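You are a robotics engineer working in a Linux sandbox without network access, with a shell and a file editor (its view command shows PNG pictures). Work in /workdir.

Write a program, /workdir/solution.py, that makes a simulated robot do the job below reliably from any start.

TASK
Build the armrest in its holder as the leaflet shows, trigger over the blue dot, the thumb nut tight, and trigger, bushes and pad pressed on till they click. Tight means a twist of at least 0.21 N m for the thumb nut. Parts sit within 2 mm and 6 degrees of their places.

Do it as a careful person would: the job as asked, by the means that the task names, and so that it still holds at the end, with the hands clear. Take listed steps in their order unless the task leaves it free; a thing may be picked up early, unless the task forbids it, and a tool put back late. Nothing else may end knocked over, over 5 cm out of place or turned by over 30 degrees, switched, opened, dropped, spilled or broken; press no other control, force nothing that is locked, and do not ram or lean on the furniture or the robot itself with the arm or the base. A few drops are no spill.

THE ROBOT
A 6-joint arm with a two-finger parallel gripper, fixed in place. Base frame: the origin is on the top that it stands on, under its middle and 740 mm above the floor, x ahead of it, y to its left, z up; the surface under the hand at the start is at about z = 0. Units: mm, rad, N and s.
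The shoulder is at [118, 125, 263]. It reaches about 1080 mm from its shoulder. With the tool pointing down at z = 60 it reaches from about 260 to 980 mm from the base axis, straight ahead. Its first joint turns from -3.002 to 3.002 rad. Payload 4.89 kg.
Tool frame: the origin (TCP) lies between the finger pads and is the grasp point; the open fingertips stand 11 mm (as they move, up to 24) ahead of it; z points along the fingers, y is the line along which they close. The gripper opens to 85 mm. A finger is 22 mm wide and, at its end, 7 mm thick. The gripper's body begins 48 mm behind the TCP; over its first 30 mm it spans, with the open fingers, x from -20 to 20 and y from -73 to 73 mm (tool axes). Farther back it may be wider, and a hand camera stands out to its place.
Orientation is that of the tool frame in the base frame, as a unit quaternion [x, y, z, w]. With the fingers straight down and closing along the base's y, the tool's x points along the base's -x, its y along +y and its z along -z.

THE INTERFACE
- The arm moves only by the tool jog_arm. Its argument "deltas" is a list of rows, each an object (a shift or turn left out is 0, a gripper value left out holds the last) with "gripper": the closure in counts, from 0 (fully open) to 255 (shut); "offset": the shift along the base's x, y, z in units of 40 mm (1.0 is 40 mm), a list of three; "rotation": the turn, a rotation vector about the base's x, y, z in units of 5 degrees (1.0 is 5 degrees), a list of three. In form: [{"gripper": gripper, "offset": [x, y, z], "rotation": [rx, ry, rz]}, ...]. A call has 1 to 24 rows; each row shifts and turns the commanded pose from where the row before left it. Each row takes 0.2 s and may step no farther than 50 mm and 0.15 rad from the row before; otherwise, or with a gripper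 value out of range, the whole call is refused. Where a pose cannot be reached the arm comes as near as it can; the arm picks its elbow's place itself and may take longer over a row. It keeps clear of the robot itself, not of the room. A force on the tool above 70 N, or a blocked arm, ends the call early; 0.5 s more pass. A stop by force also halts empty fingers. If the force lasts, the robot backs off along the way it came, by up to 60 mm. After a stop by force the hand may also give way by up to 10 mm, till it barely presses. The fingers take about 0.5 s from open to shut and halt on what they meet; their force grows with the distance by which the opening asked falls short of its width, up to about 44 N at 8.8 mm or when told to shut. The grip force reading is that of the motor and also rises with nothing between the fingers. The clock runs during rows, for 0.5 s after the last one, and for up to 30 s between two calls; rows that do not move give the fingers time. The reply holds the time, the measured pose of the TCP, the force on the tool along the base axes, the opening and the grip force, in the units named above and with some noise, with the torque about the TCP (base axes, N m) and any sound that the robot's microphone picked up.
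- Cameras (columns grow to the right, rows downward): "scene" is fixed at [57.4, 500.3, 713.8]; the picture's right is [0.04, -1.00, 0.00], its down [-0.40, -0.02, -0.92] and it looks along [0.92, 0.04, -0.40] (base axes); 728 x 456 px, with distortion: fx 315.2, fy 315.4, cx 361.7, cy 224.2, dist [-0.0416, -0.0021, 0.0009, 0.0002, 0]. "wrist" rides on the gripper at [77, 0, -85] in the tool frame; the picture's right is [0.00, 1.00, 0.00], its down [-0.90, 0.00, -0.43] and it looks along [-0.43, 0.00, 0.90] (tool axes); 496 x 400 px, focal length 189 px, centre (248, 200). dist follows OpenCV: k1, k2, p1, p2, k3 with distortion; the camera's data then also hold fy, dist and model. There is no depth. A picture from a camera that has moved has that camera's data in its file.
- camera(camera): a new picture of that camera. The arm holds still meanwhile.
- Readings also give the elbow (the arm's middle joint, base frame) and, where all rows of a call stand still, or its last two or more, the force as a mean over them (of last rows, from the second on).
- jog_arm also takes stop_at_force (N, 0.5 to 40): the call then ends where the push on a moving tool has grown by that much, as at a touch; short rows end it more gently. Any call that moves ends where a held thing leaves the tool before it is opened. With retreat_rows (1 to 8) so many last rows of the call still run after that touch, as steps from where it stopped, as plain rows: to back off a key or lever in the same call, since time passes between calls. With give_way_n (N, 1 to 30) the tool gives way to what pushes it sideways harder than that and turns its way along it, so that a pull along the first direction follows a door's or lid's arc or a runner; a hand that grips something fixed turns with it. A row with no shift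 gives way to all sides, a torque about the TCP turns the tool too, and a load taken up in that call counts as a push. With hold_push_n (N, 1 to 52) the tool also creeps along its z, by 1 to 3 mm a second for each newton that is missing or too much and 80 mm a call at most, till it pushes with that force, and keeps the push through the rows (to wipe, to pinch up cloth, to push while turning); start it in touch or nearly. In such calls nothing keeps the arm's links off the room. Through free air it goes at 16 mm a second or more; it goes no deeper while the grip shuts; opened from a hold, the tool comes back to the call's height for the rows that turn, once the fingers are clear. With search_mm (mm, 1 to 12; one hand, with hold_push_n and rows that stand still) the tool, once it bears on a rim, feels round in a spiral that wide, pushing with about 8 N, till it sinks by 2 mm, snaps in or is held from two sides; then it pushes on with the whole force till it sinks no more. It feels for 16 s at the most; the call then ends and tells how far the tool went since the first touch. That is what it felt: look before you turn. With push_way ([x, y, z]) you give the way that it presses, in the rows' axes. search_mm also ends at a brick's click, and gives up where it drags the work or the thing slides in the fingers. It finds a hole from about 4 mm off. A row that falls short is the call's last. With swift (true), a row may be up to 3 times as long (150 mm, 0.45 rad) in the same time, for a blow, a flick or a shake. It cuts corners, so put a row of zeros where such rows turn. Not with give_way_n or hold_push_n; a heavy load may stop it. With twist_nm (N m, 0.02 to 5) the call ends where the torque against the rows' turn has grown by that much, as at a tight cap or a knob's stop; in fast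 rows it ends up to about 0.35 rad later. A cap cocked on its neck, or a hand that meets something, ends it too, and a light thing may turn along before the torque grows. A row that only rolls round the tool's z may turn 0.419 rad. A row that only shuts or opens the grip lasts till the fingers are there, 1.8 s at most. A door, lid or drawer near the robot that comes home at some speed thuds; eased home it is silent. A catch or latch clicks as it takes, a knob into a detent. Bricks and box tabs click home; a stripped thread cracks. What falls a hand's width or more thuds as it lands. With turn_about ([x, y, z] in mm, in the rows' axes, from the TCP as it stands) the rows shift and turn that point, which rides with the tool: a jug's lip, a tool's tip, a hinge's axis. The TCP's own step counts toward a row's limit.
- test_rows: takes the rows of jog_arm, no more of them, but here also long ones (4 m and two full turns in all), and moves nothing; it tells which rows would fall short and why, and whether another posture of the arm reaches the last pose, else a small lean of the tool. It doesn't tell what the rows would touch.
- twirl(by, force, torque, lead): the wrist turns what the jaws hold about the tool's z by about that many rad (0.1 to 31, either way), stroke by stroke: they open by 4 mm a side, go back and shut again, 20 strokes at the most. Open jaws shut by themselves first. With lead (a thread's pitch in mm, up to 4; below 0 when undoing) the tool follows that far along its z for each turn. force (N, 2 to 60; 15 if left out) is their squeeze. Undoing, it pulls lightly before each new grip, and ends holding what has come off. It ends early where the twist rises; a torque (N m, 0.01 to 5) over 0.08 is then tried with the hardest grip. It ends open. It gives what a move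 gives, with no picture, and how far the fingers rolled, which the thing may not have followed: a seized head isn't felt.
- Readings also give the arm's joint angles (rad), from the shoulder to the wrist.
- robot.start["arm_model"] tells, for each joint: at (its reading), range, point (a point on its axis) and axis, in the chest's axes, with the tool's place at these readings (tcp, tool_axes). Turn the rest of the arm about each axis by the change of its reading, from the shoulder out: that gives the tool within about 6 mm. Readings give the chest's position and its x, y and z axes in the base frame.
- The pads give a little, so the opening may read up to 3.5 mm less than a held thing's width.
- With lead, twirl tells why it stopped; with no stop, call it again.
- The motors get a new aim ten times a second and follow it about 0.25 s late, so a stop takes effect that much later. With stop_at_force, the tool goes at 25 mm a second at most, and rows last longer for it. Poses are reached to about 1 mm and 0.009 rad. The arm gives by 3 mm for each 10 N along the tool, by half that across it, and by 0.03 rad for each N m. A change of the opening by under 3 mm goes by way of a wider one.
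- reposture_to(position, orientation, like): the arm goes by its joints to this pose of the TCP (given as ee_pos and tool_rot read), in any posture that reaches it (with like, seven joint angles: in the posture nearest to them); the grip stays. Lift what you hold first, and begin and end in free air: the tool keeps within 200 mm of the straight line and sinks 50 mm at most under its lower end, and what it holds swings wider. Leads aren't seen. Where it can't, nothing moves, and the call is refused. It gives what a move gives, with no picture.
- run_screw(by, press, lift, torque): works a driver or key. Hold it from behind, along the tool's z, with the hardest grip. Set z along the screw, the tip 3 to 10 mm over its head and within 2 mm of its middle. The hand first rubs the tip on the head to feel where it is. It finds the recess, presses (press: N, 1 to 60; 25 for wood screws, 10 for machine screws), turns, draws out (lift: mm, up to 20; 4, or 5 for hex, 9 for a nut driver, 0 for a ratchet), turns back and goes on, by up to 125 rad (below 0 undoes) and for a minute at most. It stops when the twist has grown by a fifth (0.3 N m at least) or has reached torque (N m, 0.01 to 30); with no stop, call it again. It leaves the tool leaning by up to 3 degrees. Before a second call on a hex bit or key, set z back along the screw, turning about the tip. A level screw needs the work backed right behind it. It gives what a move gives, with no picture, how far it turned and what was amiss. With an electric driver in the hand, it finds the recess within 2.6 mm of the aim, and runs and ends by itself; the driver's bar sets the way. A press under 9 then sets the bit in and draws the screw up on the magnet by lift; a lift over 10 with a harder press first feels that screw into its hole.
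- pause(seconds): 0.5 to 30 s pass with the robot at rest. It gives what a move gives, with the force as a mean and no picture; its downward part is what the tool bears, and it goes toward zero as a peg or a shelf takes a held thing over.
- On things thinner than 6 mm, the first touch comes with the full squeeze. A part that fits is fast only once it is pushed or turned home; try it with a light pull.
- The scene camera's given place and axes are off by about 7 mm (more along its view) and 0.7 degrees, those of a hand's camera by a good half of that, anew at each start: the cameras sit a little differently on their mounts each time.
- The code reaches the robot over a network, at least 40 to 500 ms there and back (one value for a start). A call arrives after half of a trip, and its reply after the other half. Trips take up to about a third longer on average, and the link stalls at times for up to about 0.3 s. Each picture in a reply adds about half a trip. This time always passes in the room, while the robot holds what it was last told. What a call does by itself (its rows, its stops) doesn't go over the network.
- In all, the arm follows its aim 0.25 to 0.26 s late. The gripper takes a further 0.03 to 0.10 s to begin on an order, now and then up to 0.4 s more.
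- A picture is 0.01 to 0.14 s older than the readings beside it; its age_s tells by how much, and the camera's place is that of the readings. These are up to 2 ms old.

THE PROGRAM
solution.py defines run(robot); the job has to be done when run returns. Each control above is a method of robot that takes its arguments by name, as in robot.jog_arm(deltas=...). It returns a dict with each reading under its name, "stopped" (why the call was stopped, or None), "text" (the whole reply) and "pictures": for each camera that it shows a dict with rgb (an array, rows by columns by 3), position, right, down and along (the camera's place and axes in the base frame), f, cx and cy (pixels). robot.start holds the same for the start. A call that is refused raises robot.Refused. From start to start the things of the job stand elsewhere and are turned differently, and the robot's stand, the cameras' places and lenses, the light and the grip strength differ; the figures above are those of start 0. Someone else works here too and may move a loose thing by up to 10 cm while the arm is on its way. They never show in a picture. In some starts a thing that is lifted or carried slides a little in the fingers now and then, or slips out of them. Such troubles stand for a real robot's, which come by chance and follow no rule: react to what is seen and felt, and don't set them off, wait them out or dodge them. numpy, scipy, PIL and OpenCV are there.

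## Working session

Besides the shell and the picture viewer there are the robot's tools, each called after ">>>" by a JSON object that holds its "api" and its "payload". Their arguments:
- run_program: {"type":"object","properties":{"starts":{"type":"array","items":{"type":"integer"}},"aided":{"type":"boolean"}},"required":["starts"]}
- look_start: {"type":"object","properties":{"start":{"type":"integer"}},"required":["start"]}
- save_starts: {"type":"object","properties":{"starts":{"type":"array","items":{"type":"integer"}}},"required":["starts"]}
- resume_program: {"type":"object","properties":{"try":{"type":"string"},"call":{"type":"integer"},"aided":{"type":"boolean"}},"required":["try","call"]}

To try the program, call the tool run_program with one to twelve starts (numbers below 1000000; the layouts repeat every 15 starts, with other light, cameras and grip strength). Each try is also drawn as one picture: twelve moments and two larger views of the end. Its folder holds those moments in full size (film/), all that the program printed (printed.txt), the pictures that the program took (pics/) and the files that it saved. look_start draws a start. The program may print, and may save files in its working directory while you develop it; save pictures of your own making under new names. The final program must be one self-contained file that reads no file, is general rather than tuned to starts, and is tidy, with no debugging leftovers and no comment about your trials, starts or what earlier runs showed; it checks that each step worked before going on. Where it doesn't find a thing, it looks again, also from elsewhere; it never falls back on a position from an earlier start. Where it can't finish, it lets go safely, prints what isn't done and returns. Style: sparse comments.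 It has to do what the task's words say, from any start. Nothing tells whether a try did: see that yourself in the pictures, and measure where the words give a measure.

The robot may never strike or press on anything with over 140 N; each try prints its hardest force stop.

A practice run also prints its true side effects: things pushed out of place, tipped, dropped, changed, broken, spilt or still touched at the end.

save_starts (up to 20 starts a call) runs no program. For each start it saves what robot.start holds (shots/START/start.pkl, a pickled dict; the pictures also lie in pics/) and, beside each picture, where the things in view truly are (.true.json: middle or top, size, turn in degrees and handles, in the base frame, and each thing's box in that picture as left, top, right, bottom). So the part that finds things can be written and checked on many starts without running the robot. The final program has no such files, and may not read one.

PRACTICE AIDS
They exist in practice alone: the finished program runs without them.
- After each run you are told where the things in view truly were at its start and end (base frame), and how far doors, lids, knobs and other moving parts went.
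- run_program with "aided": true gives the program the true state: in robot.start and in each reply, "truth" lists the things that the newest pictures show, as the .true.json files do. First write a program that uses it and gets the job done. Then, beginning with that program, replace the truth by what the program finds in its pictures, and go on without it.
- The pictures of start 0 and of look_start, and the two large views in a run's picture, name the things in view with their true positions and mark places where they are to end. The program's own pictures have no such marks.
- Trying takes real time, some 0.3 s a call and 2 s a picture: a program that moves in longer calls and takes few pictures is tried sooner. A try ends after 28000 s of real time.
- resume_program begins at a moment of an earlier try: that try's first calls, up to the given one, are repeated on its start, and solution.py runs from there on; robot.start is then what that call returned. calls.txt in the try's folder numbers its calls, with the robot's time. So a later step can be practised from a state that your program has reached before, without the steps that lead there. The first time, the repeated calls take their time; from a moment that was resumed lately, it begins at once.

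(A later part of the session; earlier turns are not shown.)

```bash
cd /workdir; wc -l src/* dev/*; cat dev/mk.sh; cat src/a_geometry.py src/b_parts.py
```

```text
    189 src/a_geometry.py
    157 src/b_parts.py
    204 src/c_arm.py
    174 src/d_vision.py
    214 src/f_plan.py
     61 dev/base0.py
     14 dev/e1.py
     44 dev/e2.py
     27 dev/e3.py
    383 dev/f1.pkl
     14 dev/f1.py
   1087 dev/f2.pkl
     16 dev/f2.py
   1144 dev/f3.pkl
     14 dev/f3.py
     15 dev/f4.py
     16 dev/f5.py
     24 dev/f6.py
     14 dev/f7.py
     12 dev/f8.py
    106 dev/mdl.py
      3 dev/mk.sh
     15 dev/tr.py
     17 dev/vz.py
   3964 total
#!/bin/bash
# usage: mk.sh [extra dev files]  -> solution.py
cd /workdir; cat src/[a-y]_*.py "$@" > solution.py
"""Builds the armrest in its holder, from parts that lie about on the table.

The hand camera finds each part by its colour and fits a model of it to the edges in several
pictures. Grips and paths are planned against those models, and each part is felt into its place.
Units are mm, rad and N. A pose is a 4 x 4 matrix.
"""
import itertools

import cv2
import numpy as np
from scipy import ndimage
from scipy.spatial import ConvexHull
from scipy.spatial.transform import Rotation

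cv2.setNumThreads(1)
X, Y, Z = np.eye(3)
DEG = np.pi / 180


# ---------------------------------------------------------------- geometry

def norm(v):
    return np.linalg.norm(v, axis=-1)


def unit(v):
    v = np.asarray(v, float)
    return v / (norm(v)[..., None] + 1e-12)


def turn(vector):
    return cv2.Rodrigues(np.asarray(vector, float).reshape(3, 1))[0]


def turn_of(R):
    return Rotation.from_matrix(R).as_rotvec()


def turn_between(a, b):
    axis = np.cross(a, b)
    if norm(axis) < 1e-9:
        axis = 1e-9 * unit(np.cross(a, [0.3, 0.5, 0.8]))
    return turn(unit(axis * 1e9) * np.arctan2(norm(axis), np.dot(a, b)))


def angle_between(a, b):
    return np.arccos(np.clip(np.sum(unit(a) * unit(b), -1), -1, 1))


def pose(p=(0, 0, 0), R=None):
    T = np.eye(4)
    T[:3, 3] = p
    if R is not None:
        T[:3, :3] = R
    return T


def inverse(T):
    return pose(-T[:3, 3] @ T[:3, :3], T[:3, :3].T)


def apply(T, points):
    return np.asarray(points, float) @ T[:3, :3].T + T[:3, 3]


def shifted(T, offset):
    return pose(T[:3, 3] + offset, T[:3, :3])


def turned(T, vector, centre):
    R = turn(vector)
    return pose(centre + R @ (T[:3, 3] - centre), R @ T[:3, :3])


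def circle(radius, x=0.0, y=0.0, count=24):
    a = np.arange(count) * 2 * np.pi / count
    return np.stack([x + radius * np.cos(a), y + radius * np.sin(a)], 1)


def rectangle(length, width, x=0.0, y=0.0, radius=0.0):
    steps = np.linspace(0, np.pi / 2, 4 if radius < 10 else 6) if radius else [0.0]
    return np.array([[x + sx * (length / 2 - radius) + radius * np.cos(a + k * np.pi / 2),
                      y + sy * (width / 2 - radius) + radius * np.sin(a + k * np.pi / 2)]
                     for k, (sx, sy) in enumerate([(1, 1), (-1, 1), (-1, -1), (1, -1)]) for a in steps])


def at_height(outline, z):
    return np.column_stack([outline, np.full(len(outline), float(z))])


class Solid:
    """A convex body."""

    def __init__(self, corners, colour=None):
        self.corners = np.asarray(corners, float)
        self.colour = colour
        self.hull = ConvexHull(self.corners)
        equations = self.hull.equations
        self.planes = equations[np.unique(np.round(equations, 4) + 0.0, axis=0, return_index=True)[1]]
        self.middle = (self.corners.min(0) + self.corners.max(0)) / 2
        self.radius = norm(self.corners - self.middle).max()

    def edges(self):
        normals, found = self.hull.equations[:, :3], {}
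        for i, (triangle, others) in enumerate(zip(self.hull.simplices, self.hull.neighbors)):
            for k, j in enumerate(others):
                if i < j and normals[i] @ normals[j] < 0.99999:
                    found[tuple(sorted(np.delete(triangle, k)))] = normals[i], normals[j]
        return [(self.corners[a], self.corners[b], *found[a, b]) for a, b in sorted(found)]

    def distance(self, points):
        return (points @ self.planes[:, :3].T + self.planes[:, 3]).max(-1)

    def hides(self, points, eye):
        """Whether the body stands between the eye and each point."""
        start = points @ self.planes[:, :3].T + self.planes[:, 3] + 0.15
        rate = (eye - points) @ self.planes[:, :3].T
        t = -start / np.where(np.abs(rate) < 1e-9, 1e-9, rate)
        enter = np.where(rate <= -1e-9, t, 0).max(1)
        leave = np.where(rate > -1e-9, t, 1).min(1)
        return leave > np.maximum(enter, 0) + 1e-4


def prism(outline, bottom, top, colour=None):
    return Solid(np.vstack([at_height(outline, bottom), at_height(outline, top)]), colour)


def loft(levels, colour=None):
    return Solid(np.vstack([at_height(outline, z) for outline, z in levels]), colour)


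def mark(outline, z, up=1):
    """A closed line on a level face, such as the rim of a hole."""
    return at_height(outline, z), Z * up


class Shape:
    """Convex bodies and marks, with points along all edges that may show in a picture."""

    def __init__(self, solids, marks=(), spacing=3.0):
        self.solids = solids
        self.corners = np.vstack([s.corners for s in solids])
        self.low, self.high = self.corners.min(0), self.corners.max(0)
        self.middle = (self.low + self.high) / 2
        self.radius = norm(self.corners - self.middle).max()
        edges = [edge for s in solids for edge in s.edges()]
        for line, normal in marks:
            ends = zip(line, np.roll(line, -1, 0)) if len(line) > 2 else [line]
            edges += [(a, b, normal, normal) for a, b in ends]
        rows = []
        for a, b, n1, n2 in edges:
            count = max(1, int(round(norm(b - a) / spacing)))
            weight = min(1.0, norm(b - a) / count / spacing)
            rows += [[*(a + (b - a) * (i + 0.5) / count), *unit(b - a), *n1, *n2, weight] for i in range(count)]
        rows = np.array(rows)
        p, n1, n2 = rows[:, :3], rows[:, 6:9], rows[:, 9:12]
        square = np.abs(np.sum(n1 * n2, 1)) < 0.1
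        seam = square & ~self.contains(p + 0.1 * (n1 + n2)) & (
            self.contains(p + 0.1 * (n1 - n2)) | self.contains(p + 0.1 * (n2 - n1)))
        self.keep = ~seam
        rows = rows[self.keep]
        self.points, self.tangents, self.n1, self.n2 = (rows[:, i:i + 3] for i in (0, 3, 6, 9))
        self.weights = rows[:, 12]
        cosine = np.sum(self.n1 * self.n2, 1)
        self.sharp = (cosine < 0.8) | (cosine > 0.99999)

    def distance(self, points):
        return np.min([s.distance(points) for s in self.solids], 0)

    def contains(self, points):
        return self.distance(points) < 0

    def hides(self, points, eye):
        hidden = np.zeros(len(points), bool)
        rays = points - eye
        for s in self.solids:
            t = np.clip(rays @ (s.middle - eye) / np.sum(rays * rays, 1), 0, 1)
            near = ~hidden & (norm(eye + t[:, None] * rays - s.middle) < s.radius)
            if near.any():
                hidden[near] = s.hides(points[near], eye)
        return hidden

    def visible_edges(self, eye):
        """Indices of the edge points that the eye sees, and whether each is on an outline."""
        rays = eye - self.points
        front1, front2 = np.sum(rays * self.n1, 1) > 0, np.sum(rays * self.n2, 1) > 0
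        index = np.flatnonzero((front1 != front2) | (self.sharp & front1))
        index = index[~self.hides(self.points[index], eye)]
        return index, (front1 != front2)[index]


# ---------------------------------------------------------------- the things of the job
# A part's frame has its origin under its middle and z up, as it is built in. The holder's x
# points at the blue dot and the sleeve's x at the trigger's window.

BOARD_TOP = 12.0
HOLDER_PLATE_TOP = 8.0
SOCKET_TOP = 40.0
HEAD_TOP = 87.0
STUD_TOP = 112.0
WINDOW_X, PLUNGER_X, PIN_X, DOT_X = 80.0, 28.0, 50.0, 47.0


def block(x0, x1, y0, y1, z0, z1, colour=None):
    return prism(rectangle(x1 - x0, y1 - y0, (x0 + x1) / 2, (y0 + y1) / 2), z0, z1, colour)


def peg(radius, x, y, z0, z1, colour=None):
    return prism(circle(radius, x, y, 12), z0, z1, colour)


def disc(radius, height, bore, colour):
    rims = [mark(circle(bore, count=16), height), mark(circle(bore, count=16), 0, -1)]
    return Shape([prism(circle(radius, count=28), 0.2, height - 0.1, colour)], rims, 2.0)


def column_shape():
    body = loft([(rectangle(45.6, 20.8, radius=3), 0), (rectangle(45.6, 20.8, radius=3), 118.5),
                 (rectangle(42.6, 17.8, radius=1.5), 120)], "chrome")
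    return Shape([body])


def sleeve_shape():
    bars = [(68, 73.6, -14, 14), (86.4, 92, -14, 14), (73.6, 86.4, -14, -8.35), (73.6, 86.4, 8.35, 14)]
    solids = [prism(rectangle(57.4, 33.3, radius=4), 0, 72, "black"),
              block(-44.8, 68, -21.8, 21.8, 72, HEAD_TOP, "black"),
              peg(4, 0, 0, HEAD_TOP, STUD_TOP - 0.7, "steel")]
    solids += [block(*bar, 72, HEAD_TOP, "black") for bar in bars]
    return Shape(solids, [mark(circle(6.25, x), HEAD_TOP) for x in (-PLUNGER_X, PLUNGER_X)])


def trigger_shape():
    return Shape([prism(rectangle(11.6, 15.5), 0.3, 35, "blue"),
                  prism(rectangle(17.7, 23.5, radius=2.5), 35, 42.7, "blue")], spacing=2.0)


def plunger_shape():
    ball = loft([(circle(3.3, count=10), 12), (circle(2.3, count=10), 14), (circle(0.8, count=10), 15)], "steel")
    return Shape([prism(circle(5.9, count=20), 0.3, 12, "brass"), ball], spacing=1.5)


def plate_shape():
    holes = [mark(circle(r, x, count=14), z, up) for r, x in [(3.95, -PLUNGER_X), (4.55, 0), (3.95, PLUNGER_X)]
             for z, up in [(7, 1), (0.2, -1)]]
    pins = [peg(4, x, 0, 7, 17.6, "steel") for x in (-PIN_X, PIN_X)]
    return Shape([block(-65, 65, -22, 22, 0.2, 7, "steel")] + pins, holes)


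def pad_shape():
    levels = [(3, 0), (0, 3.3), (0, 22.3), (0.8, 26), (3.5, 29)]
    return Shape([loft([(rectangle(220 - 2 * i, 56 - 2 * i, radius=21 - i), z) for i, z in levels], "black")],
                 spacing=5.0)


def holder_shape():
    solids = [block(-69.7, 69.7, -41.9, 41.9, 0.3, HOLDER_PLATE_TOP, "steel"),
              prism(rectangle(64.3, 39.3, radius=1.5), HOLDER_PLATE_TOP, SOCKET_TOP, "steel")]
    solids += [peg(4.9, x, y, HOLDER_PLATE_TOP, 10.3, "steel") for x in (-59, 59) for y in (-31.5, 31.5)]
    marks = [mark(circle(8, DOT_X), HOLDER_PLATE_TOP), mark(rectangle(49.5, 24.5), SOCKET_TOP)]
    return Shape(solids, marks, 4.0)


def parts_board_shape():
    solids = [block(-125, 125, -115, 115, 0.7, 11.5, "wood"), block(-101.5, -78.5, -93.5, -66.5, 11.5, 28, "wood")]
    for x, y, radius, shoulder, top in [(-90, -5, 7, 24, 28), (-30, -5, 8, 18, 23), (30, -5, 8, 18, 27),
                                        (90, -5, 8, 18, 27), (90, -80, 9.5, 24, 29)]:
        solids += [peg(radius, x, y, 11.5, shoulder, "wood"), peg(3.4, x, y, shoulder, top, "wood")]
    for side in (-1, 1):
        solids += [peg(12, 30 * side, -80, 11.5, 15, "wood"),
                   block(40 * side - 5, 40 * side + 5, 60, 100, 11.5, 24, "wood")]
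    return Shape(solids, spacing=6.0)


def sleeve_board_shape():
    return Shape([block(-125, 125, -110, 110, 0.7, 11.5, "wood"), block(56, 114.5, 52.5, 84.5, 11.5, 37, "wood")],
                 [mark(rectangle(48, 23, 85.3, 68.5), 37)], 6.0)


def leaflet_shape():
    return Shape([Solid([[x, y, z] for x in (-210, 210) for y, z in [(-96, 0), (92, 265), (97, 262), (97, 0)]],
                        "white")], spacing=12.0)


class Kind:
    """A sort of thing. Its symmetry is 1, 2 (a half turn about z) or 0 (round)."""

    def __init__(self, name, shape, symmetry, count=1, reversible=False):
        self.name, self.shape, self.symmetry = name, shape, symmetry
        self.count, self.reversible = count, reversible
        self.colour = shape.solids[0].colour


COLUMN = Kind("column", column_shape(), 2)
SLEEVE = Kind("sleeve", sleeve_shape(), 1)
TRIGGER = Kind("trigger", trigger_shape(), 2)
PLUNGER = Kind("ball plunger", plunger_shape(), 0, count=2)
RING = Kind("glide ring", disc(17.9, 4, 4.6, "white"), 0, reversible=True)
PLATE = Kind("swivel plate", plate_shape(), 2)
WASHER = Kind("washer", disc(11.8, 2.5, 4.8, "steel"), 0, reversible=True)
NUT = Kind("thumb nut", disc(14, 12, 4.6, "brass"), 0, reversible=True)
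BUSH = Kind("pad bush", disc(14.9, 16, 4.4, "orange"), 0, count=2, reversible=True)
PAD = Kind("arm pad", pad_shape(), 2)
PARTS = [COLUMN, SLEEVE, TRIGGER, PLUNGER, RING, PLATE, WASHER, NUT, BUSH, PAD]

HOLDER = Kind("holder", holder_shape(), 1)
PARTS_BOARD = Kind("parts board", parts_board_shape(), 1)
SLEEVE_BOARD = Kind("sleeve board", sleeve_board_shape(), 1)
LEAFLET = Kind("leaflet", leaflet_shape(), 1)
TIN = Kind("grease tin", Shape([prism(circle(44), 0, 72, "blue")], spacing=6.0), 0)
CARTON = Kind("carton", Shape([block(-70, 70, -50, 50, 0, 70, "wood")], spacing=6.0), 2)
STAND = Kind("robot stand", Shape([block(-108, 165, -221, 128, 62, 101), peg(80, 60, 0, 101, 340),
                                   peg(32, -75, -172, 101, 1200)], spacing=100.0), 1)


class Thing:
    def __init__(self, kind, T):
        self.kind, self.shape, self.pose = kind, kind.shape, T
        self.built_in = False

    @property
    def middle(self):
        return apply(self.pose, self.shape.middle)

    @property
    def up(self):
        return self.pose[:3, 2]

    @property
    def corners(self):
        return apply(self.pose, self.shape.corners)

    def distance(self, points, within=25.0):
        """Distance of each point from the thing; exact only up to the given range."""
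        result = np.full(len(points), float(within))
        local = apply(inverse(self.pose), points)
        near = np.flatnonzero(((local > self.shape.low - within) & (local < self.shape.high + within)).all(1))
        local = local[near]
        for solid in self.shape.solids if len(near) else []:
            close = norm(local - solid.middle) < solid.radius + within
            if close.any():
                result[near[close]] = np.minimum(result[near[close]], solid.distance(local[close]))
        return result

    def hides(self, points, eye):
        back = inverse(self.pose)
        return self.shape.hides(apply(back, points), apply(back, eye))
```

```bash
cd /workdir; cat src/c_arm.py src/d_vision.py
```

```text
# ---------------------------------------------------------------- the arm and its hand

SHOULDER = np.array([60.0, 0.0, 263.0])
UPPER_ARM, FOREARM, SIDE_STEP, WRIST_LINK, HAND_LENGTH = 425.0, 392.0, 134.0, 100.0, 242.0
JOINT_LOW = np.array([-2.3, -1.2, 0.13, -0.9, 0.35, -2.95])
JOINT_HIGH = np.array([2.3, 1.9, 2.78, 4.4, 2.79, 2.95])
DOWN = np.diag([-1.0, 1.0, -1.0])
CAMERA_MOUNT = pose([77, 0, -85], turn(Z * 90 * DEG) @ turn(-X * 25.5 * DEG))
OPENINGS = ([0, 60, 120, 170, 200, 215, 235, 255], [85.0, 65.2, 45.0, 27.9, 18.0, 13.1, 6.2, 0.0])
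WIDE = 85.0


def spin(axis, angles):
    """Rotation matrices about one base axis, for an array of angles."""
    i, j = (axis + 1) % 3, (axis + 2) % 3
    R = np.zeros(np.shape(angles) + (3, 3))
    R[..., axis, axis] = 1
    R[..., i, i] = R[..., j, j] = np.cos(angles)
    R[..., j, i] = np.sin(angles)
    R[..., i, j] = -np.sin(angles)
    return R


def joints_for(T):
    """Joint angles for one or many tool poses, elbow up; NaN where out of reach."""
    R = T[..., :3, :3]
    w = T[..., :3, 3] - HAND_LENGTH * R[..., 2] - SHOULDER
    with np.errstate(invalid="ignore"):
        reach = np.sqrt(w[..., 0] ** 2 + w[..., 1] ** 2 - SIDE_STEP ** 2)
        pan = np.arctan2(w[..., 1], w[..., 0]) - np.arctan2(SIDE_STEP, reach)
        M = spin(2, -pan) @ R
        sway = np.arcsin(np.clip(-M[..., 1, 2], -1, 1))
        pitch = np.arctan2(-M[..., 0, 2], -M[..., 2, 2])
        N = np.swapaxes(spin(1, pitch) @ spin(0, -sway) @ DOWN, -1, -2) @ M
        u, v = reach - WRIST_LINK * np.cos(pitch), w[..., 2] + WRIST_LINK * np.sin(pitch)
        elbow = np.arccos((u * u + v * v - UPPER_ARM ** 2 - FOREARM ** 2) / (2 * UPPER_ARM * FOREARM))
    lift = np.arctan2(u, v) - np.arctan2(FOREARM * np.sin(elbow), UPPER_ARM + FOREARM * np.cos(elbow))
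    return np.stack([pan, lift, elbow, lift + elbow - pitch, sway + np.pi / 2,
                     np.arctan2(N[..., 1, 0], N[..., 0, 0])], -1)


def allowed(q):
    pitch = q[..., 1] + q[..., 2] - q[..., 3]
    return ((q > JOINT_LOW) & (q < JOINT_HIGH)).all(-1) & (pitch > -1.6) & (pitch < 1.0)


def arm_chain(q):
    """The tool pose and the elbow, forearm end, wrist corner and wrist centre, for joint angles."""
    pan, lift, bend, wrist, sway, roll = np.moveaxis(q, -1, 0)
    pitch, zero = lift + bend - wrist, np.zeros_like(pan)
    elbow = UPPER_ARM * np.stack([np.sin(lift), zero, np.cos(lift)], -1)
    end = elbow + FOREARM * np.stack([np.sin(lift + bend), zero, np.cos(lift + bend)], -1)
    corner = end + SIDE_STEP * Y
    centre = corner + WRIST_LINK * np.stack([np.cos(pitch), zero, -np.sin(pitch)], -1)
    base = spin(2, pan)
    places = np.stack([elbow, end, corner, centre], -2) @ np.swapaxes(base, -1, -2) + SHOULDER
    T = np.zeros(pan.shape + (4, 4))
    T[..., :3, :3] = base @ spin(1, pitch) @ spin(0, np.pi / 2 - sway) @ DOWN @ spin(2, roll)
    T[..., :3, 3] = places[..., 3, :] + HAND_LENGTH * T[..., :3, 2]
    T[..., 3, 3] = 1
    return T, places


def arm_balls(q):
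    """Balls that cover the forearm and the wrist."""
    elbow, end, corner, centre = np.moveaxis(arm_chain(q)[1], -2, 0)
    centres = [elbow + (end - elbow) * t for t in np.linspace(0, 1, 9)]
    centres += [end + (corner - end) * t for t in (-0.15, 0.35, 0.7, 1.0)]
    centres += [corner + (centre - corner) * t for t in (-0.2, 0.5)] + [elbow + corner - end]
    return np.stack(centres, -2), np.array([66] + [50] * 8 + [52, 48, 48, 52] + [50, 48, 70], float)


def fingertip(width):
    """How far the fingertips stand ahead of the TCP."""
    return np.sqrt(57.5 ** 2 - (width / 2 - 5.7) ** 2) - 33.4


def finger_joints(width):
    """The inner knuckle, the outer knuckle and the driver's end of one finger, as (y, z)."""
    tip = fingertip(width)
    swing = np.arctan2(tip + 33.4, width / 2 - 5.7) - np.arctan2(44, 37)
    driver = [30.6 + 31.5 * np.cos(swing) + 3.7 * np.sin(swing), -83.5 + 31.5 * np.sin(swing) - 3.7 * np.cos(swing)]
    return np.array([[width / 2 + 7.5, tip - 44.5], [width / 2 + 25.5, tip - 51], driver])


def hand_balls(width):
    """Balls that cover the hand, in the tool frame, and a flag for those of the pads."""
    half, tip = width / 2, fingertip(width)
    inner, outer, driver = finger_joints(width)
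    pad = [(x, half + y, tip, 0) for x in (-11, -5.5, 0, 5.5, 11) for y in (0, 7.5)]
    pad += [(x, half + 3.75, tip - z, 3.75) for x in (-7.4, -2.5, 2.5, 7.4) for z in (3.75, 9, 15, 21, 27, 34)]
    finger = [(x, half + y, tip - z, 4) for x in (-3.7, 3.7) for y, z in [(7.5, 8), (9, 15), (10, 23), (10.5, 32)]]
    for t in np.linspace(0, 1, 5):
        finger += [(x * (8 + 4.5 * min(1, 3 * t)), *(inner + t * ([13.2, -77.5] - inner)), 7) for x in (-1, 0, 1)]
        finger += [(x, *(outer + t * (driver - outer)), 7.5) for x in (-6.5, 6.5)]
    finger += [(0, *((inner + outer) / 2), 8), (0, *((driver + [30.6, -83.5]) / 2), 12)]
    body = [(x, y, -57, 9) for x in (-8, 8) for y in (-12, 0, 12)] + [(0, y, -76, 24) for y in (-14, 14)]
    body += [(0, 0, z, 41) for z in (-112, -135)] + [(0, 0, z, 44) for z in (-165, -195, -225, -255)]
    body += [(83, 0, -95, 27), (55, 0, -112, 11)] + [(-41, y, z, 17) for y in (-14, 14) for z in (-86, -112)]
    one_side = np.array(pad + finger)
    balls = np.vstack([one_side, one_side * [1, -1, 1, 1], body])
    is_pad = np.arange(len(one_side)) < len(pad)
    return balls[:, :3], balls[:, 3], np.concatenate([is_pad, is_pad, np.zeros(len(body), bool)])


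def hand_outlines(width):
    """Corner sets of the convex pieces of the hand that its camera sees."""
    half, tip = width / 2, fingertip(width)
    inner, outer, driver = finger_joints(width)

    def link(ends):
        return np.array([[s * x, y, z] for (cy, cz), x in ends for y, z in circle(6, cy, cz, 8) for s in (-1, 1)])

    pieces = [np.array(list(itertools.product((-11, 11), (half, half + 7.5), (tip - 37.5, tip)))),
              np.array([[x, half + y, tip - z] for x in (-7.5, 7.5) for y, z in [(7, 2), (11, 2), (15, 25), (7, 42)]]),
              link([(inner, 14), (inner + 0.25 * ([13.2, -77.5] - inner), 19.5), ((13.2, -77.5), 19.5)]),
              link([(outer, 13.5), (driver, 13.5)]), link([(inner, 8), (outer, 8), (driver, 8)])]
    body = np.array([[12, -18, -48], [12, 18, -48], [12, -32, -62], [12, 32, -62], [30, -35, -85], [30, 35, -85]])
    return pieces + [p * [1, -1, 1] for p in pieces] + [body]


def counts_for(width):
    return int(round(np.interp(width, OPENINGS[1][::-1], OPENINGS[0][::-1])))


class Arm:
    """Moves the robot and keeps its newest readings, in the frame of the hand camera's data."""

    def __init__(self, robot):
        self.robot = robot
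        self.counts = 0
        self.offsets = []
        self.offset = np.zeros(3)
        self.clicks = 0
        self.note(robot.start)

    def note(self, reply):
        self.reply = reply
        self.tool = pose(reply["ee_pos"] + self.offset, Rotation.from_quat(reply["tool_rot"]).as_matrix())
        self.force, self.torque = np.array(reply["ft_force"]), np.array(reply["torque"])
        self.width = reply["width"]
        self.stopped = reply["stopped"]
        self.clicks += "click" in reply["text"]
        return reply

    @property
    def place(self):
        return self.tool[:3, 3]

    @property
    def joints(self):
        return joints_for(self.tool)

    def picture(self):
        picture = self.robot.camera(camera="wrist")["pictures"]["wrist"]
        stated = np.array(picture["position"]) - self.tool[:3, :3] @ CAMERA_MOUNT[:3, 3]
        self.offsets.append(stated - self.reply["ee_pos"])
        self.offset = np.median(self.offsets, 0)
        self.tool[:3, 3] = self.reply["ee_pos"] + self.offset
        return picture

    def row(self, shift=(0, 0, 0), rotation=(0, 0, 0)):
        return {"gripper": self.counts, "offset": [float(v) / 40 for v in shift],
                "rotation": [float(v) / (5 * DEG) for v in rotation]}

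    def rows_through(self, poses, step=45.0, angle=0.14):
        rows = []
        for a, b in zip([self.tool] + list(poses), poses):
            shift, rotation = b[:3, 3] - a[:3, 3], turn_of(b[:3, :3] @ a[:3, :3].T)
            count = int(np.ceil(max(norm(shift) / step, norm(rotation) / angle, 1e-3)))
            rows += [self.row(shift / count, rotation / count)] * count
        return rows

    def run(self, rows, **options):
        """Runs the rows and tells whether all of them ran."""
        for i in range(0, len(rows), 24):
            self.note(self.robot.jog_arm(deltas=rows[i:i + 24], **options))
            if self.stopped:
                return False
        return True

    def move(self, goal, step=45.0, rest=0, **options):
        return self.run(self.rows_through([goal], step) + [self.row()] * rest, **options)

    def shift(self, offset, step=45.0, rest=0, **options):
        return self.move(shifted(self.tool, offset), step, rest, **options)

    def rest(self, rows=3, **options):
        return self.run([self.row()] * rows, **options)

    def error(self, goal):
        return norm(goal[:3, 3] - self.place), norm(turn_of(goal[:3, :3] @ self.tool[:3, :3].T))

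    def settle(self, goal, within=0.5, tries=4):
        for _ in range(tries):
            shift, rotation = self.error(goal)
            if shift < within and rotation < 0.4 * DEG or not self.move(goal):
                break

    def open_to(self, width):
        self.counts = counts_for(width)
        self.rest(1)


# ---------------------------------------------------------------- pictures and edge fitting

class Lens:
    """What has been learnt about the hand camera: its true place on the mount, and its colours."""

    def __init__(self):
        self.correction = np.eye(4)
        self.table_colour = None


class View:
    def __init__(self, picture, lens, width):
        self.rgb, self.f, self.lens = picture["rgb"], picture["f"], lens
        self.centre = np.array([picture["cx"], picture["cy"]]) - 0.5
        self.size = np.array(self.rgb.shape[1::-1])
        axes = np.column_stack([picture["right"], picture["down"], picture["along"]])
        self.stated = pose(picture["position"], Rotation.from_matrix(axes).as_matrix())
        self.distortion = picture.get("dist")
        self.smooth = cv2.GaussianBlur(self.rgb.astype(np.float32), (0, 0), 0.6)
        self.hand = np.zeros(self.rgb.shape[:2], np.uint8)
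        if width is not None:
            self.cover_hand(width)

    @property
    def camera(self):
        return self.stated @ self.lens.correction

    @property
    def eye(self):
        return self.camera[:3, 3]

    @property
    def tool(self):
        return self.stated @ inverse(CAMERA_MOUNT)

    def cover_hand(self, width):
        for corners in hand_outlines(width):
            pixels = np.clip(self.project(apply(self.tool, corners)), -2000, 2000)
            cv2.fillConvexPoly(self.hand, cv2.convexHull(np.round(pixels).astype(np.int32)), 1)
        calibrated = self.lens.correction[:3, 3].any()
        self.hand = cv2.dilate(self.hand, np.ones((5, 5) if calibrated else (21, 21), np.uint8))

    def project(self, points):
        local = apply(inverse(self.camera), points)
        flat = np.where(local[..., 2:] > 5, local[..., :2] / np.maximum(local[..., 2:], 5), 50.0)
        if self.distortion is not None:
            r2 = np.minimum(np.sum(flat * flat, -1, keepdims=True), 3)
            flat = flat * (1 + self.distortion[0] * r2 + self.distortion[1] * r2 * r2)
        return self.centre + self.f * flat

    def shows(self, pixels, margin=3):
        inside = ((pixels > margin) & (pixels < self.size - 1 - margin)).all(-1)
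        at = np.where(inside[..., None], pixels + 0.5, 0).astype(int)
        return inside & (self.hand[at[..., 1], at[..., 0]] == 0)


def sample(image, pixels):
    grid = pixels.reshape(-1, pixels.shape[-2], 2).astype(np.float32)
    values = cv2.remap(image, grid, None, cv2.INTER_LINEAR, borderMode=cv2.BORDER_REPLICATE)
    return values.reshape(pixels.shape[:-1] + image.shape[2:])


def in_front(thing, view, others):
    """Those of the other things that may hide some of this one."""
    eye, ray = view.eye, thing.middle - view.eye
    found = []
    for other in others:
        t = np.clip((other.middle - eye) @ ray / (ray @ ray), 0, 1)
        if other is not thing and norm(eye + t * ray - other.middle) < other.shape.radius + thing.shape.radius:
            found.append(other)
    return found


def edge_points(thing, view, others):
    """The thing's edge points that the picture should show: index, place and whether on an outline."""
    eye = view.eye
    index, outline = thing.shape.visible_edges(apply(inverse(thing.pose), eye))
    points = apply(thing.pose, thing.shape.points[index])
    seen = view.shows(view.project(points))
    for other in in_front(thing, view, others) if seen.any() else []:
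        seen[seen] = ~other.hides(points[seen], eye)
    return index[seen], points[seen], outline[seen]


def find_edges(thing, view, points, index, reach):
    """Looks across each model edge for an edge in the picture: its place, normal and strength."""
    pixels = view.project(points)
    along = unit(view.project(points + 0.5 * thing.shape.tangents[index] @ thing.pose[:3, :3].T) - pixels)
    across = along[:, ::-1] * [1, -1]
    steps = np.arange(-reach - 1, reach + 1.01, 0.5)
    line = pixels[:, None] + steps[:, None] * across[:, None]
    profile = sum(sample(view.smooth, line + k * along[:, None]) for k in (-1, 0, 1)) / 3
    slope = norm(profile[:, 2:] - profile[:, :-2]) / np.sqrt(profile.mean((1, 2)) + 10)[:, None]
    before, middle, after, steps = slope[:, :-2], slope[:, 1:-1], slope[:, 2:], steps[2:-2]
    merit = np.minimum(middle, 2.5) * np.exp(-0.5 * (steps / (0.6 * reach)) ** 2)
    merit *= (middle >= after) & (middle > before)
    best = np.arange(len(pixels)), merit.argmax(1)
    a, b, c = before[best], middle[best], after[best]
    offset = steps[best[1]] + np.clip(0.25 * (a - c) / np.minimum(a - 2 * b + c, -1e-6), -0.25, 0.25)
    return pixels + offset[:, None] * across, across, np.clip(b / 1.3 - 0.2, 0, 1) * (merit[best] > 0)


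class Match:
    """Edges of one thing as found in one picture."""

    def __init__(self, thing, view, others, reach):
        self.thing, self.view = thing, view
        self.index, points, self.outline = edge_points(thing, view, others)
        self.count = len(points)
        if self.count:
            self.pixels, self.normals, self.strength = find_edges(thing, view, points, self.index, reach)
            self.share = thing.shape.weights[self.index]

    def misfit(self):
        """Pixel errors, and their slopes by a move of the thing and by one of the camera."""
        points, camera = apply(self.thing.pose, self.thing.shape.points[self.index]), self.view.camera
        local = apply(inverse(camera), points)
        errors = np.sum((self.pixels - self.view.project(points)) * self.normals, 1)
        depth = np.maximum(local[:, 2:], 5)
        pull = np.column_stack([self.normals, -np.sum(self.normals * local[:, :2] / depth, 1)]) * self.view.f / depth
        world = pull @ camera[:3, :3].T
        return (errors, np.hstack([world, np.cross(points - self.thing.middle, world)]),
                -np.hstack([pull, np.cross(local, pull)]))


def stiffness(shifts, turns, axes=np.eye(3)):
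    """How firmly a fit keeps to its first guess, from spreads in mm and degrees about these axes."""
    K = np.zeros((6, 6))
    K[:3, :3] = axes @ np.diag(1 / np.square(shifts)) @ axes.T
    K[3:, 3:] = axes @ np.diag(1 / np.square(np.array(turns) * DEG)) @ axes.T
    return K


FREE = stiffness([10, 10, 10], [15, 15, 15])
LEVEL = stiffness([10, 10, 0.01], [0.01, 0.01, 15])


def fit(things, views, reaches, prior=FREE, others=(), lens=None):
    """Moves the things till their edges lie on those of the pictures; given a lens, the camera too."""
    first = [(thing.middle, thing.pose[:3, :3]) for thing in things]
    size = 6 * len(things) + 6
    for reach in reaches:
        matches = [[Match(thing, view, others, reach) for view in views] for thing in things]
        for _ in range(2):
            H, g = np.zeros((size, size)), np.zeros(size)
            H[-6:, -6:] = stiffness([2, 2, 2], [0.3, 0.3, 0.3]) * (1 if lens else 1e12)
            for i, thing in enumerate(things):
                own = np.r_[6 * i:6 * i + 6]
                both = np.r_[own, size - 6:size]
                H[np.ix_(own, own)] += prior
                g[own] -= prior @ np.r_[thing.middle - first[i][0], turn_of(thing.pose[:3, :3] @ first[i][1].T)]
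                for match in (m for m in matches[i] if m.count):
                    errors, by_thing, by_camera = match.misfit()
                    J = np.hstack([by_thing, by_camera])
                    weights = match.strength * match.share / (1 + (errors / (0.25 * reach)) ** 2)
                    H[np.ix_(both, both)] += J.T @ (J * weights[:, None])
                    g[both] += J.T @ (errors * weights)
            step = np.linalg.solve(H, g).reshape(-1, 6)
            for thing, change in zip(things, step):
                thing.pose = shifted(turned(thing.pose, change[3:], thing.middle), change[:3])
            if lens:
                lens.correction = lens.correction @ pose(step[-1, :3], turn(step[-1, 3:]))


def edge_support(thing, views, others=()):
    """The share of the thing's edges that the pictures bear out."""
    found, total = 0.0, 8.0
    for match in (Match(thing, view, others, 2.5) for view in views):
        if match.count:
            found += np.sum(match.share * match.strength * np.exp(-0.5 * (match.misfit()[0] / 0.7) ** 2))
            total += match.share.sum()
    return found / total
```

```bash
cd /workdir; cat src/f_plan.py; cat dev/vz.py; cat dev/tr.py
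```

```text
# ---------------------------------------------------------------- planning

class Grip:
    """A way to hold a part: the tool's pose in the part's frame, the part's width there, a cost."""

    def __init__(self, point, closing, approach, depth, width, cost, exact=True):
        axes = np.column_stack([np.cross(closing, approach), closing, approach])
        self.pose = pose(np.asarray(point) + approach * (depth - fingertip(width)), axes)
        self.width, self.cost, self.exact = width, cost, exact


def fan(point, closing, width, leans, depth, cost=0.0, exact=40):
    """Grips at one point, leaning from straight down about the closing line, with the hand either way round."""
    return [Grip(point, side * np.asarray(closing), turn(np.asarray(closing) * lean * DEG) @ -Z, depth, width,
                 cost + (lean / 15) ** 2 * 0.3 + abs(lean) / 15, abs(lean) <= exact)
            for lean in leans for side in (1, -1)]


def leans(limit, step=15):
    return range(-limit, limit + 1, step)


def round_grips(width, points, limit, exact):
    return [grip for a in np.arange(12) * 15 * DEG for z, depth, cost in points
            for grip in fan([0, 0, z], turn(Z * a) @ Y, width, leans(limit), depth, cost, exact)]


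def grips_for(kind):
    if kind is COLUMN:
        return [grip for closing, width, cost in [(Y, 21, 0), (X, 46, 0.3)]
                for z, depth, limit, more in [(105, 15, 60, 0), (108, 7, 180, 2), (60, 8, 135, 3), (14, 7, 180, 4)]
                for grip in fan([0, 0, z], closing, width, leans(limit), depth, cost + more, 45 if z > 100 else -1)]
    if kind is SLEEVE:
        grips = [grip for x, cost in [(0, 0), (-25, 1.5), (25, 1), (50, 3)]
                 for grip in fan([x, 0, 80], Y, 44, leans(180), 10, cost, 30)]
        grips += [grip for closing, width in [(Y, 33.5), (X, 57.5)] for z in (25, 45)
                  for grip in fan([0, 0, z], closing, width, leans(180), 5, 5, -1)]
        return grips + [grip for a in np.arange(12) * 15 * DEG
                        for grip in fan([0, 0, 101], turn(Z * a) @ Y, 8, leans(60), 5, 6, -1)]
    if kind is TRIGGER:
        return [grip for closing, width, cost in [(Y, 24, 0), (X, 18, 0.3)]
                for grip in fan([0, 0, 39], closing, width, leans(180), 3.5, cost, 15)] + [
                grip for closing, width in [(Y, 16), (X, 12)]
                for grip in fan([0, 0, 16], closing, width, leans(180), 4, 3, -1)]
    if kind is PLUNGER:
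        return round_grips(12, [(8.5, 2.5, 0)], 180, 0)
    if kind is RING:
        return round_grips(36, [(2, 1.5, 0)], 30, 0)
    if kind is WASHER:
        return round_grips(24, [(1.25, 0.9, 0)], 30, 0)
    if kind is NUT:
        return round_grips(28, [(6, 3.5, 0)], 90, 0)
    if kind is BUSH:
        return round_grips(30, [(8, 4, 0)], 90, 15)
    if kind is PLATE:
        return [grip for x, cost in [(0, 0), (-15, 0.7), (15, 0.7), (-35, 2), (35, 2), (-55, 4), (55, 4)]
                for grip in fan([x, 0, 3.5], Y, 44, leans(180), 2.5, cost, 15 if abs(x) < 20 else -1)]
    return [grip for x, cost in [(0, 0), (-25, 0.7), (25, 0.7), (-50, 2), (50, 2), (-80, 4), (80, 4)]
            for grip in fan([x, 0, 14], Y, 56, leans(180), 9, cost, 15 if abs(x) < 30 else -1)]


GRIPS = {kind: grips_for(kind) for kind in PARTS}


def spread(poses, points):
    """The points as they stand at each of the poses."""
    return points @ np.swapaxes(poses[..., :3, :3], -1, -2) + poses[..., None, :3, 3]


def skin(shape, spacing=7.0):
    """Points all over a shape."""
    points = [shape.points[::max(1, len(shape.points) // 120)]]
    for solid in shape.solids:
        low, high = solid.corners.min(0), solid.corners.max(0)
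        grid = np.array(list(itertools.product(*[np.linspace(a + 0.01, b - 0.01, 2 + int((b - a) / spacing))
                                                 for a, b in zip(low, high)])))
        points.append(grid[(solid.distance(grid) <= 0) & (solid.distance(grid) > -spacing / 2)])
    return np.vstack(points)


SKINS = {kind: skin(kind.shape) for kind in PARTS}


class Room:
    """Everything that the robot knows to be around it."""

    def __init__(self):
        self.stand = Thing(STAND, np.eye(4))
        self.things = []
        self.walls = np.zeros((0, 4))

    def all(self, kind):
        return [thing for thing in self.things if thing.kind is kind]

    def one(self, kind):
        return next(iter(self.all(kind)), None)

    def gaps(self, points, radii, ignore=(), within=25.0):
        """For balls in the base frame, each one's gap to the table, the walls and the things."""
        flat, radii = points.reshape(-1, 3), np.broadcast_to(radii, points.shape[:-1]).ravel()
        reach = within + radii.max()
        distance = np.minimum(flat[:, 2], reach)
        for wall in self.walls:
            distance = np.minimum(distance, flat @ wall[:3] + wall[3])
        low, high = flat.min(0) - reach, flat.max(0) + reach
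        for thing in self.things + [self.stand]:
            corners = thing.corners
            if thing not in ignore and (corners.max(0) > low).all() and (corners.min(0) < high).all():
                margin = 8.0 if thing.kind in (LEAFLET, TIN, CARTON) else 0.0
                distance = np.minimum(distance, thing.distance(flat, reach + margin) - margin)
        return np.minimum(distance - radii, within).reshape(points.shape[:-1])

    def hand_gap(self, tools, width, ignore=(), within=25.0):
        """The least gap of the hand and arm at each tool pose; far below zero where out of reach."""
        q = joints_for(tools)
        result = np.full(len(tools), -100.0)
        ok = allowed(q)
        if ok.any():
            centres, radii, _ = hand_balls(width)
            big = radii > 10
            result[ok] = np.minimum.reduce([
                self.gaps(spread(tools[ok], centres[~big]), radii[~big], ignore, within).min(1),
                self.gaps(spread(tools[ok], centres[big]), radii[big], ignore, within + 3).min(1) - 3,
                self.gaps(*arm_balls(q[ok]), ignore, within + 5).min(1) - 5])
        return result

    def gap(self, tools, width, load=None, within=25.0):
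        """The same with a held part, given as (thing, its pose in the tool frame)."""
        if load is None:
            return self.hand_gap(tools, width, (), within)
        thing, held = load
        part = self.gaps(spread(tools @ held, SKINS[thing.kind]), 0.0, [thing], within).min(1)
        return np.minimum(part, self.hand_gap(tools, width, [thing], within))


def joint_line(a, b):
    """Tool poses on the straight line between two sets of joint angles, a row apart."""
    tools = arm_chain(a + np.linspace(0, 1, 12)[:, None] * (b - a))[0]
    swing = max(norm(turn_of(q[:3, :3] @ p[:3, :3].T)) for p, q in zip(tools, tools[1:]))
    count = int(np.ceil(11 * max(norm(np.diff(tools[:, :3, 3], axis=0)).max() / 44, swing / 0.135, 0.01)))
    return arm_chain(a + np.linspace(0, 1, 3 * count + 1)[1:, None] * (b - a))[0]


def raised(tool, height):
    """Joint angles that put the tool at this height, drawn in toward the base as far as needed."""
    inward = -unit((tool[:3, 3] - SHOULDER) * [1, 1, 0])
    for back in (0, 15, 40, 80, 140, -30, -80):
        q = joints_for(shifted(tool, Z * max(0, height - tool[2, 3]) + inward * back))
        if allowed(q):
            return q
    return None


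def plan_path(room, start, goal, width, load=None):
    """Tool poses that lead from start to goal clear of everything, or None."""
    a, b = joints_for(start), joints_for(goal)
    if not allowed(b) or np.isnan(a).any():
        return None
    ends = np.minimum(room.gap(np.array([start, goal]), width, load), 14) - 1.5
    low, high = sorted([start[2, 3], goal[2, 3]])
    routes = [[]]
    for height in [high, high + 30, high + 70, max(high + 110, 250), 330, 420]:
        first, last = raised(start, height), raised(goal, height)
        routes += [[first], [last], [first, last]]
        if first is not None and last is not None:
            routes += [[first, np.r_[first[:5], last[5]], last], [first, np.r_[last[:5], first[5]], last]]
    for stops in routes:
        if any(q is None for q in stops):
            continue
        stops = [a] + stops + [b]
        tools = np.concatenate([joint_line(p, q) for p, q in zip(stops, stops[1:]) if p is a or norm(p - q) > 1e-4])
        need = np.minimum.reduce([ends[0] + 0.2 * norm(tools[:, :3, 3] - start[:3, 3]),
                                  ends[1] + 0.2 * norm(tools[:, :3, 3] - goal[:3, 3]), np.full(len(tools), 14.0)])
        if all((room.gap(tools[k::3], width, load, 16.0) >= need[k::3]).all() for k in (1, 0, 2)):
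            return tools[2::3]
    return None


def camera_at(eye, target, upward, lift=0.0):
    """The tool pose that aims the camera at a point, which then shows above the picture's middle."""
    along = unit(target - eye)
    right = unit(np.cross(along, upward))
    axes = turn(-right * lift) @ np.column_stack([right, np.cross(along, right), along])
    return pose(eye, axes) @ inverse(CAMERA_MOUNT)


def plan_views(room, tool, target, distance, count, width=WIDE, taken=()):
    """Tool poses for pictures of a point from well-spread directions, in the order to take them."""
    tools, rays, costs = [], [], []
    for height, around, extra in itertools.product((80, 62, 48, 35), range(0, 360, 30), (0, 45, 110)):
        out = turn(Z * around * DEG) @ X
        ray = np.cos(height * DEG) * out + np.sin(height * DEG) * Z
        for roll in (0, 70, -70):
            tools.append(camera_at(target + ray * (distance + extra), target, turn(Z * roll * DEG) @ out, 8 * DEG))
            rays.append(ray)
            costs.append(extra / 60 + abs(height - 62) / 50 + abs(roll) / 300)
    tools, rays, costs = np.array(tools), np.array(rays), np.array(costs)
    ok = np.flatnonzero(allowed(joints_for(tools)))
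    ok = ok[room.hand_gap(tools[ok], width, within=14.0) > 12] if len(ok) else ok
    tools, rays, costs = tools[ok], rays[ok], costs[ok]
    sight = target + rays[:, None] * np.arange(20, 150, 8.0)[:, None]
    for thing in room.things if len(ok) else []:
        if thing.distance(target[None])[0] > 6:
            costs += 2.0 * (thing.distance(sight.reshape(-1, 3), 10.0).reshape(len(rays), -1).min(1) < 6)
    chosen, taken, q, joints = [], list(taken), joints_for(tool), joints_for(tools)
    for _ in range(count if len(ok) else 0):
        apart = np.min([angle_between(rays, ray) for ray in taken] + [np.full(len(rays), 50 * DEG)], 0)
        best = np.argmin(costs + 0.25 * np.abs(joints - q).max(1) - apart / (12 * DEG))
        chosen.append(tools[best])
        taken.append(rays[best])
        q = joints[best]
    return chosen
import numpy as np,cv2,pickle
from scipy.spatial.transform import Rotation as Rot
def proj(c,P):
    q=(np.asarray(P)-np.array(c['position']))@np.array([c['right'],c['down'],c['along']]).T
    return np.stack([c['cx']+c['f']*q[...,0]/q[...,2],c['cy']+c['f']*q[...,1]/q[...,2]],-1)
def ortho(c,o,u,v,w,h,s):
    X,Y=np.meshgrid((np.arange(int(w*s))/s-w/2),(np.arange(int(h*s))/s-h/2))
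    P=np.array(o)+X[...,None]*np.array(u)+Y[...,None]*np.array(v)
    m=proj(c,P).astype(np.float32)
    return cv2.remap(c['rgb'],m[...,0],m[...,1],cv2.INTER_CUBIC)
def save(n,im): cv2.imwrite('/workdir/v/'+n+'.png',np.ascontiguousarray(im[...,::-1]))
def tile(ims,n):
    h=max(i.shape[0] for i in ims); w=max(i.shape[1] for i in ims)
    ims=[np.pad(i,((0,h-i.shape[0]),(0,w-i.shape[1]),(0,0))) for i in ims]
    while len(ims)%n: ims.append(ims[0]*0)
    return np.vstack([np.hstack(ims[i:i+n]) for i in range(0,len(ims),n)])
def up(im,s): return cv2.resize(im,None,fx=s,fy=s,interpolation=cv2.INTER_CUBIC)
import json,sys
def things(i):
    out=[]
    for c in ['scene','wrist']:
        for t in json.load(open(f'shots/{i}/pics/000_{c}.true.json'))['things']:
            if not any(o['name']==t['name'] and o['centre']==t['centre'] for o in out): out.append(t)
    return out
if __name__=='__main__':
    import collections,math
    by=collections.defaultdict(list)
    for i in range(15):
        for t in things(i): by[t['name']].append((i,t))
    for n,l in by.items():
        print(n)
        for i,t in l: print('  ',i,[int(v) for v in t['centre']],'r',int(math.hypot(*t['centre'][:2])),[int(v) for v in t['size']],'yaw',t['yaw'],'tilt',t['tilt'],t['foot_top_z'],{k:v for k,v in t.items() if k not in ('name','centre','size','yaw','tilt','foot_top_z','box')} or '')
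```

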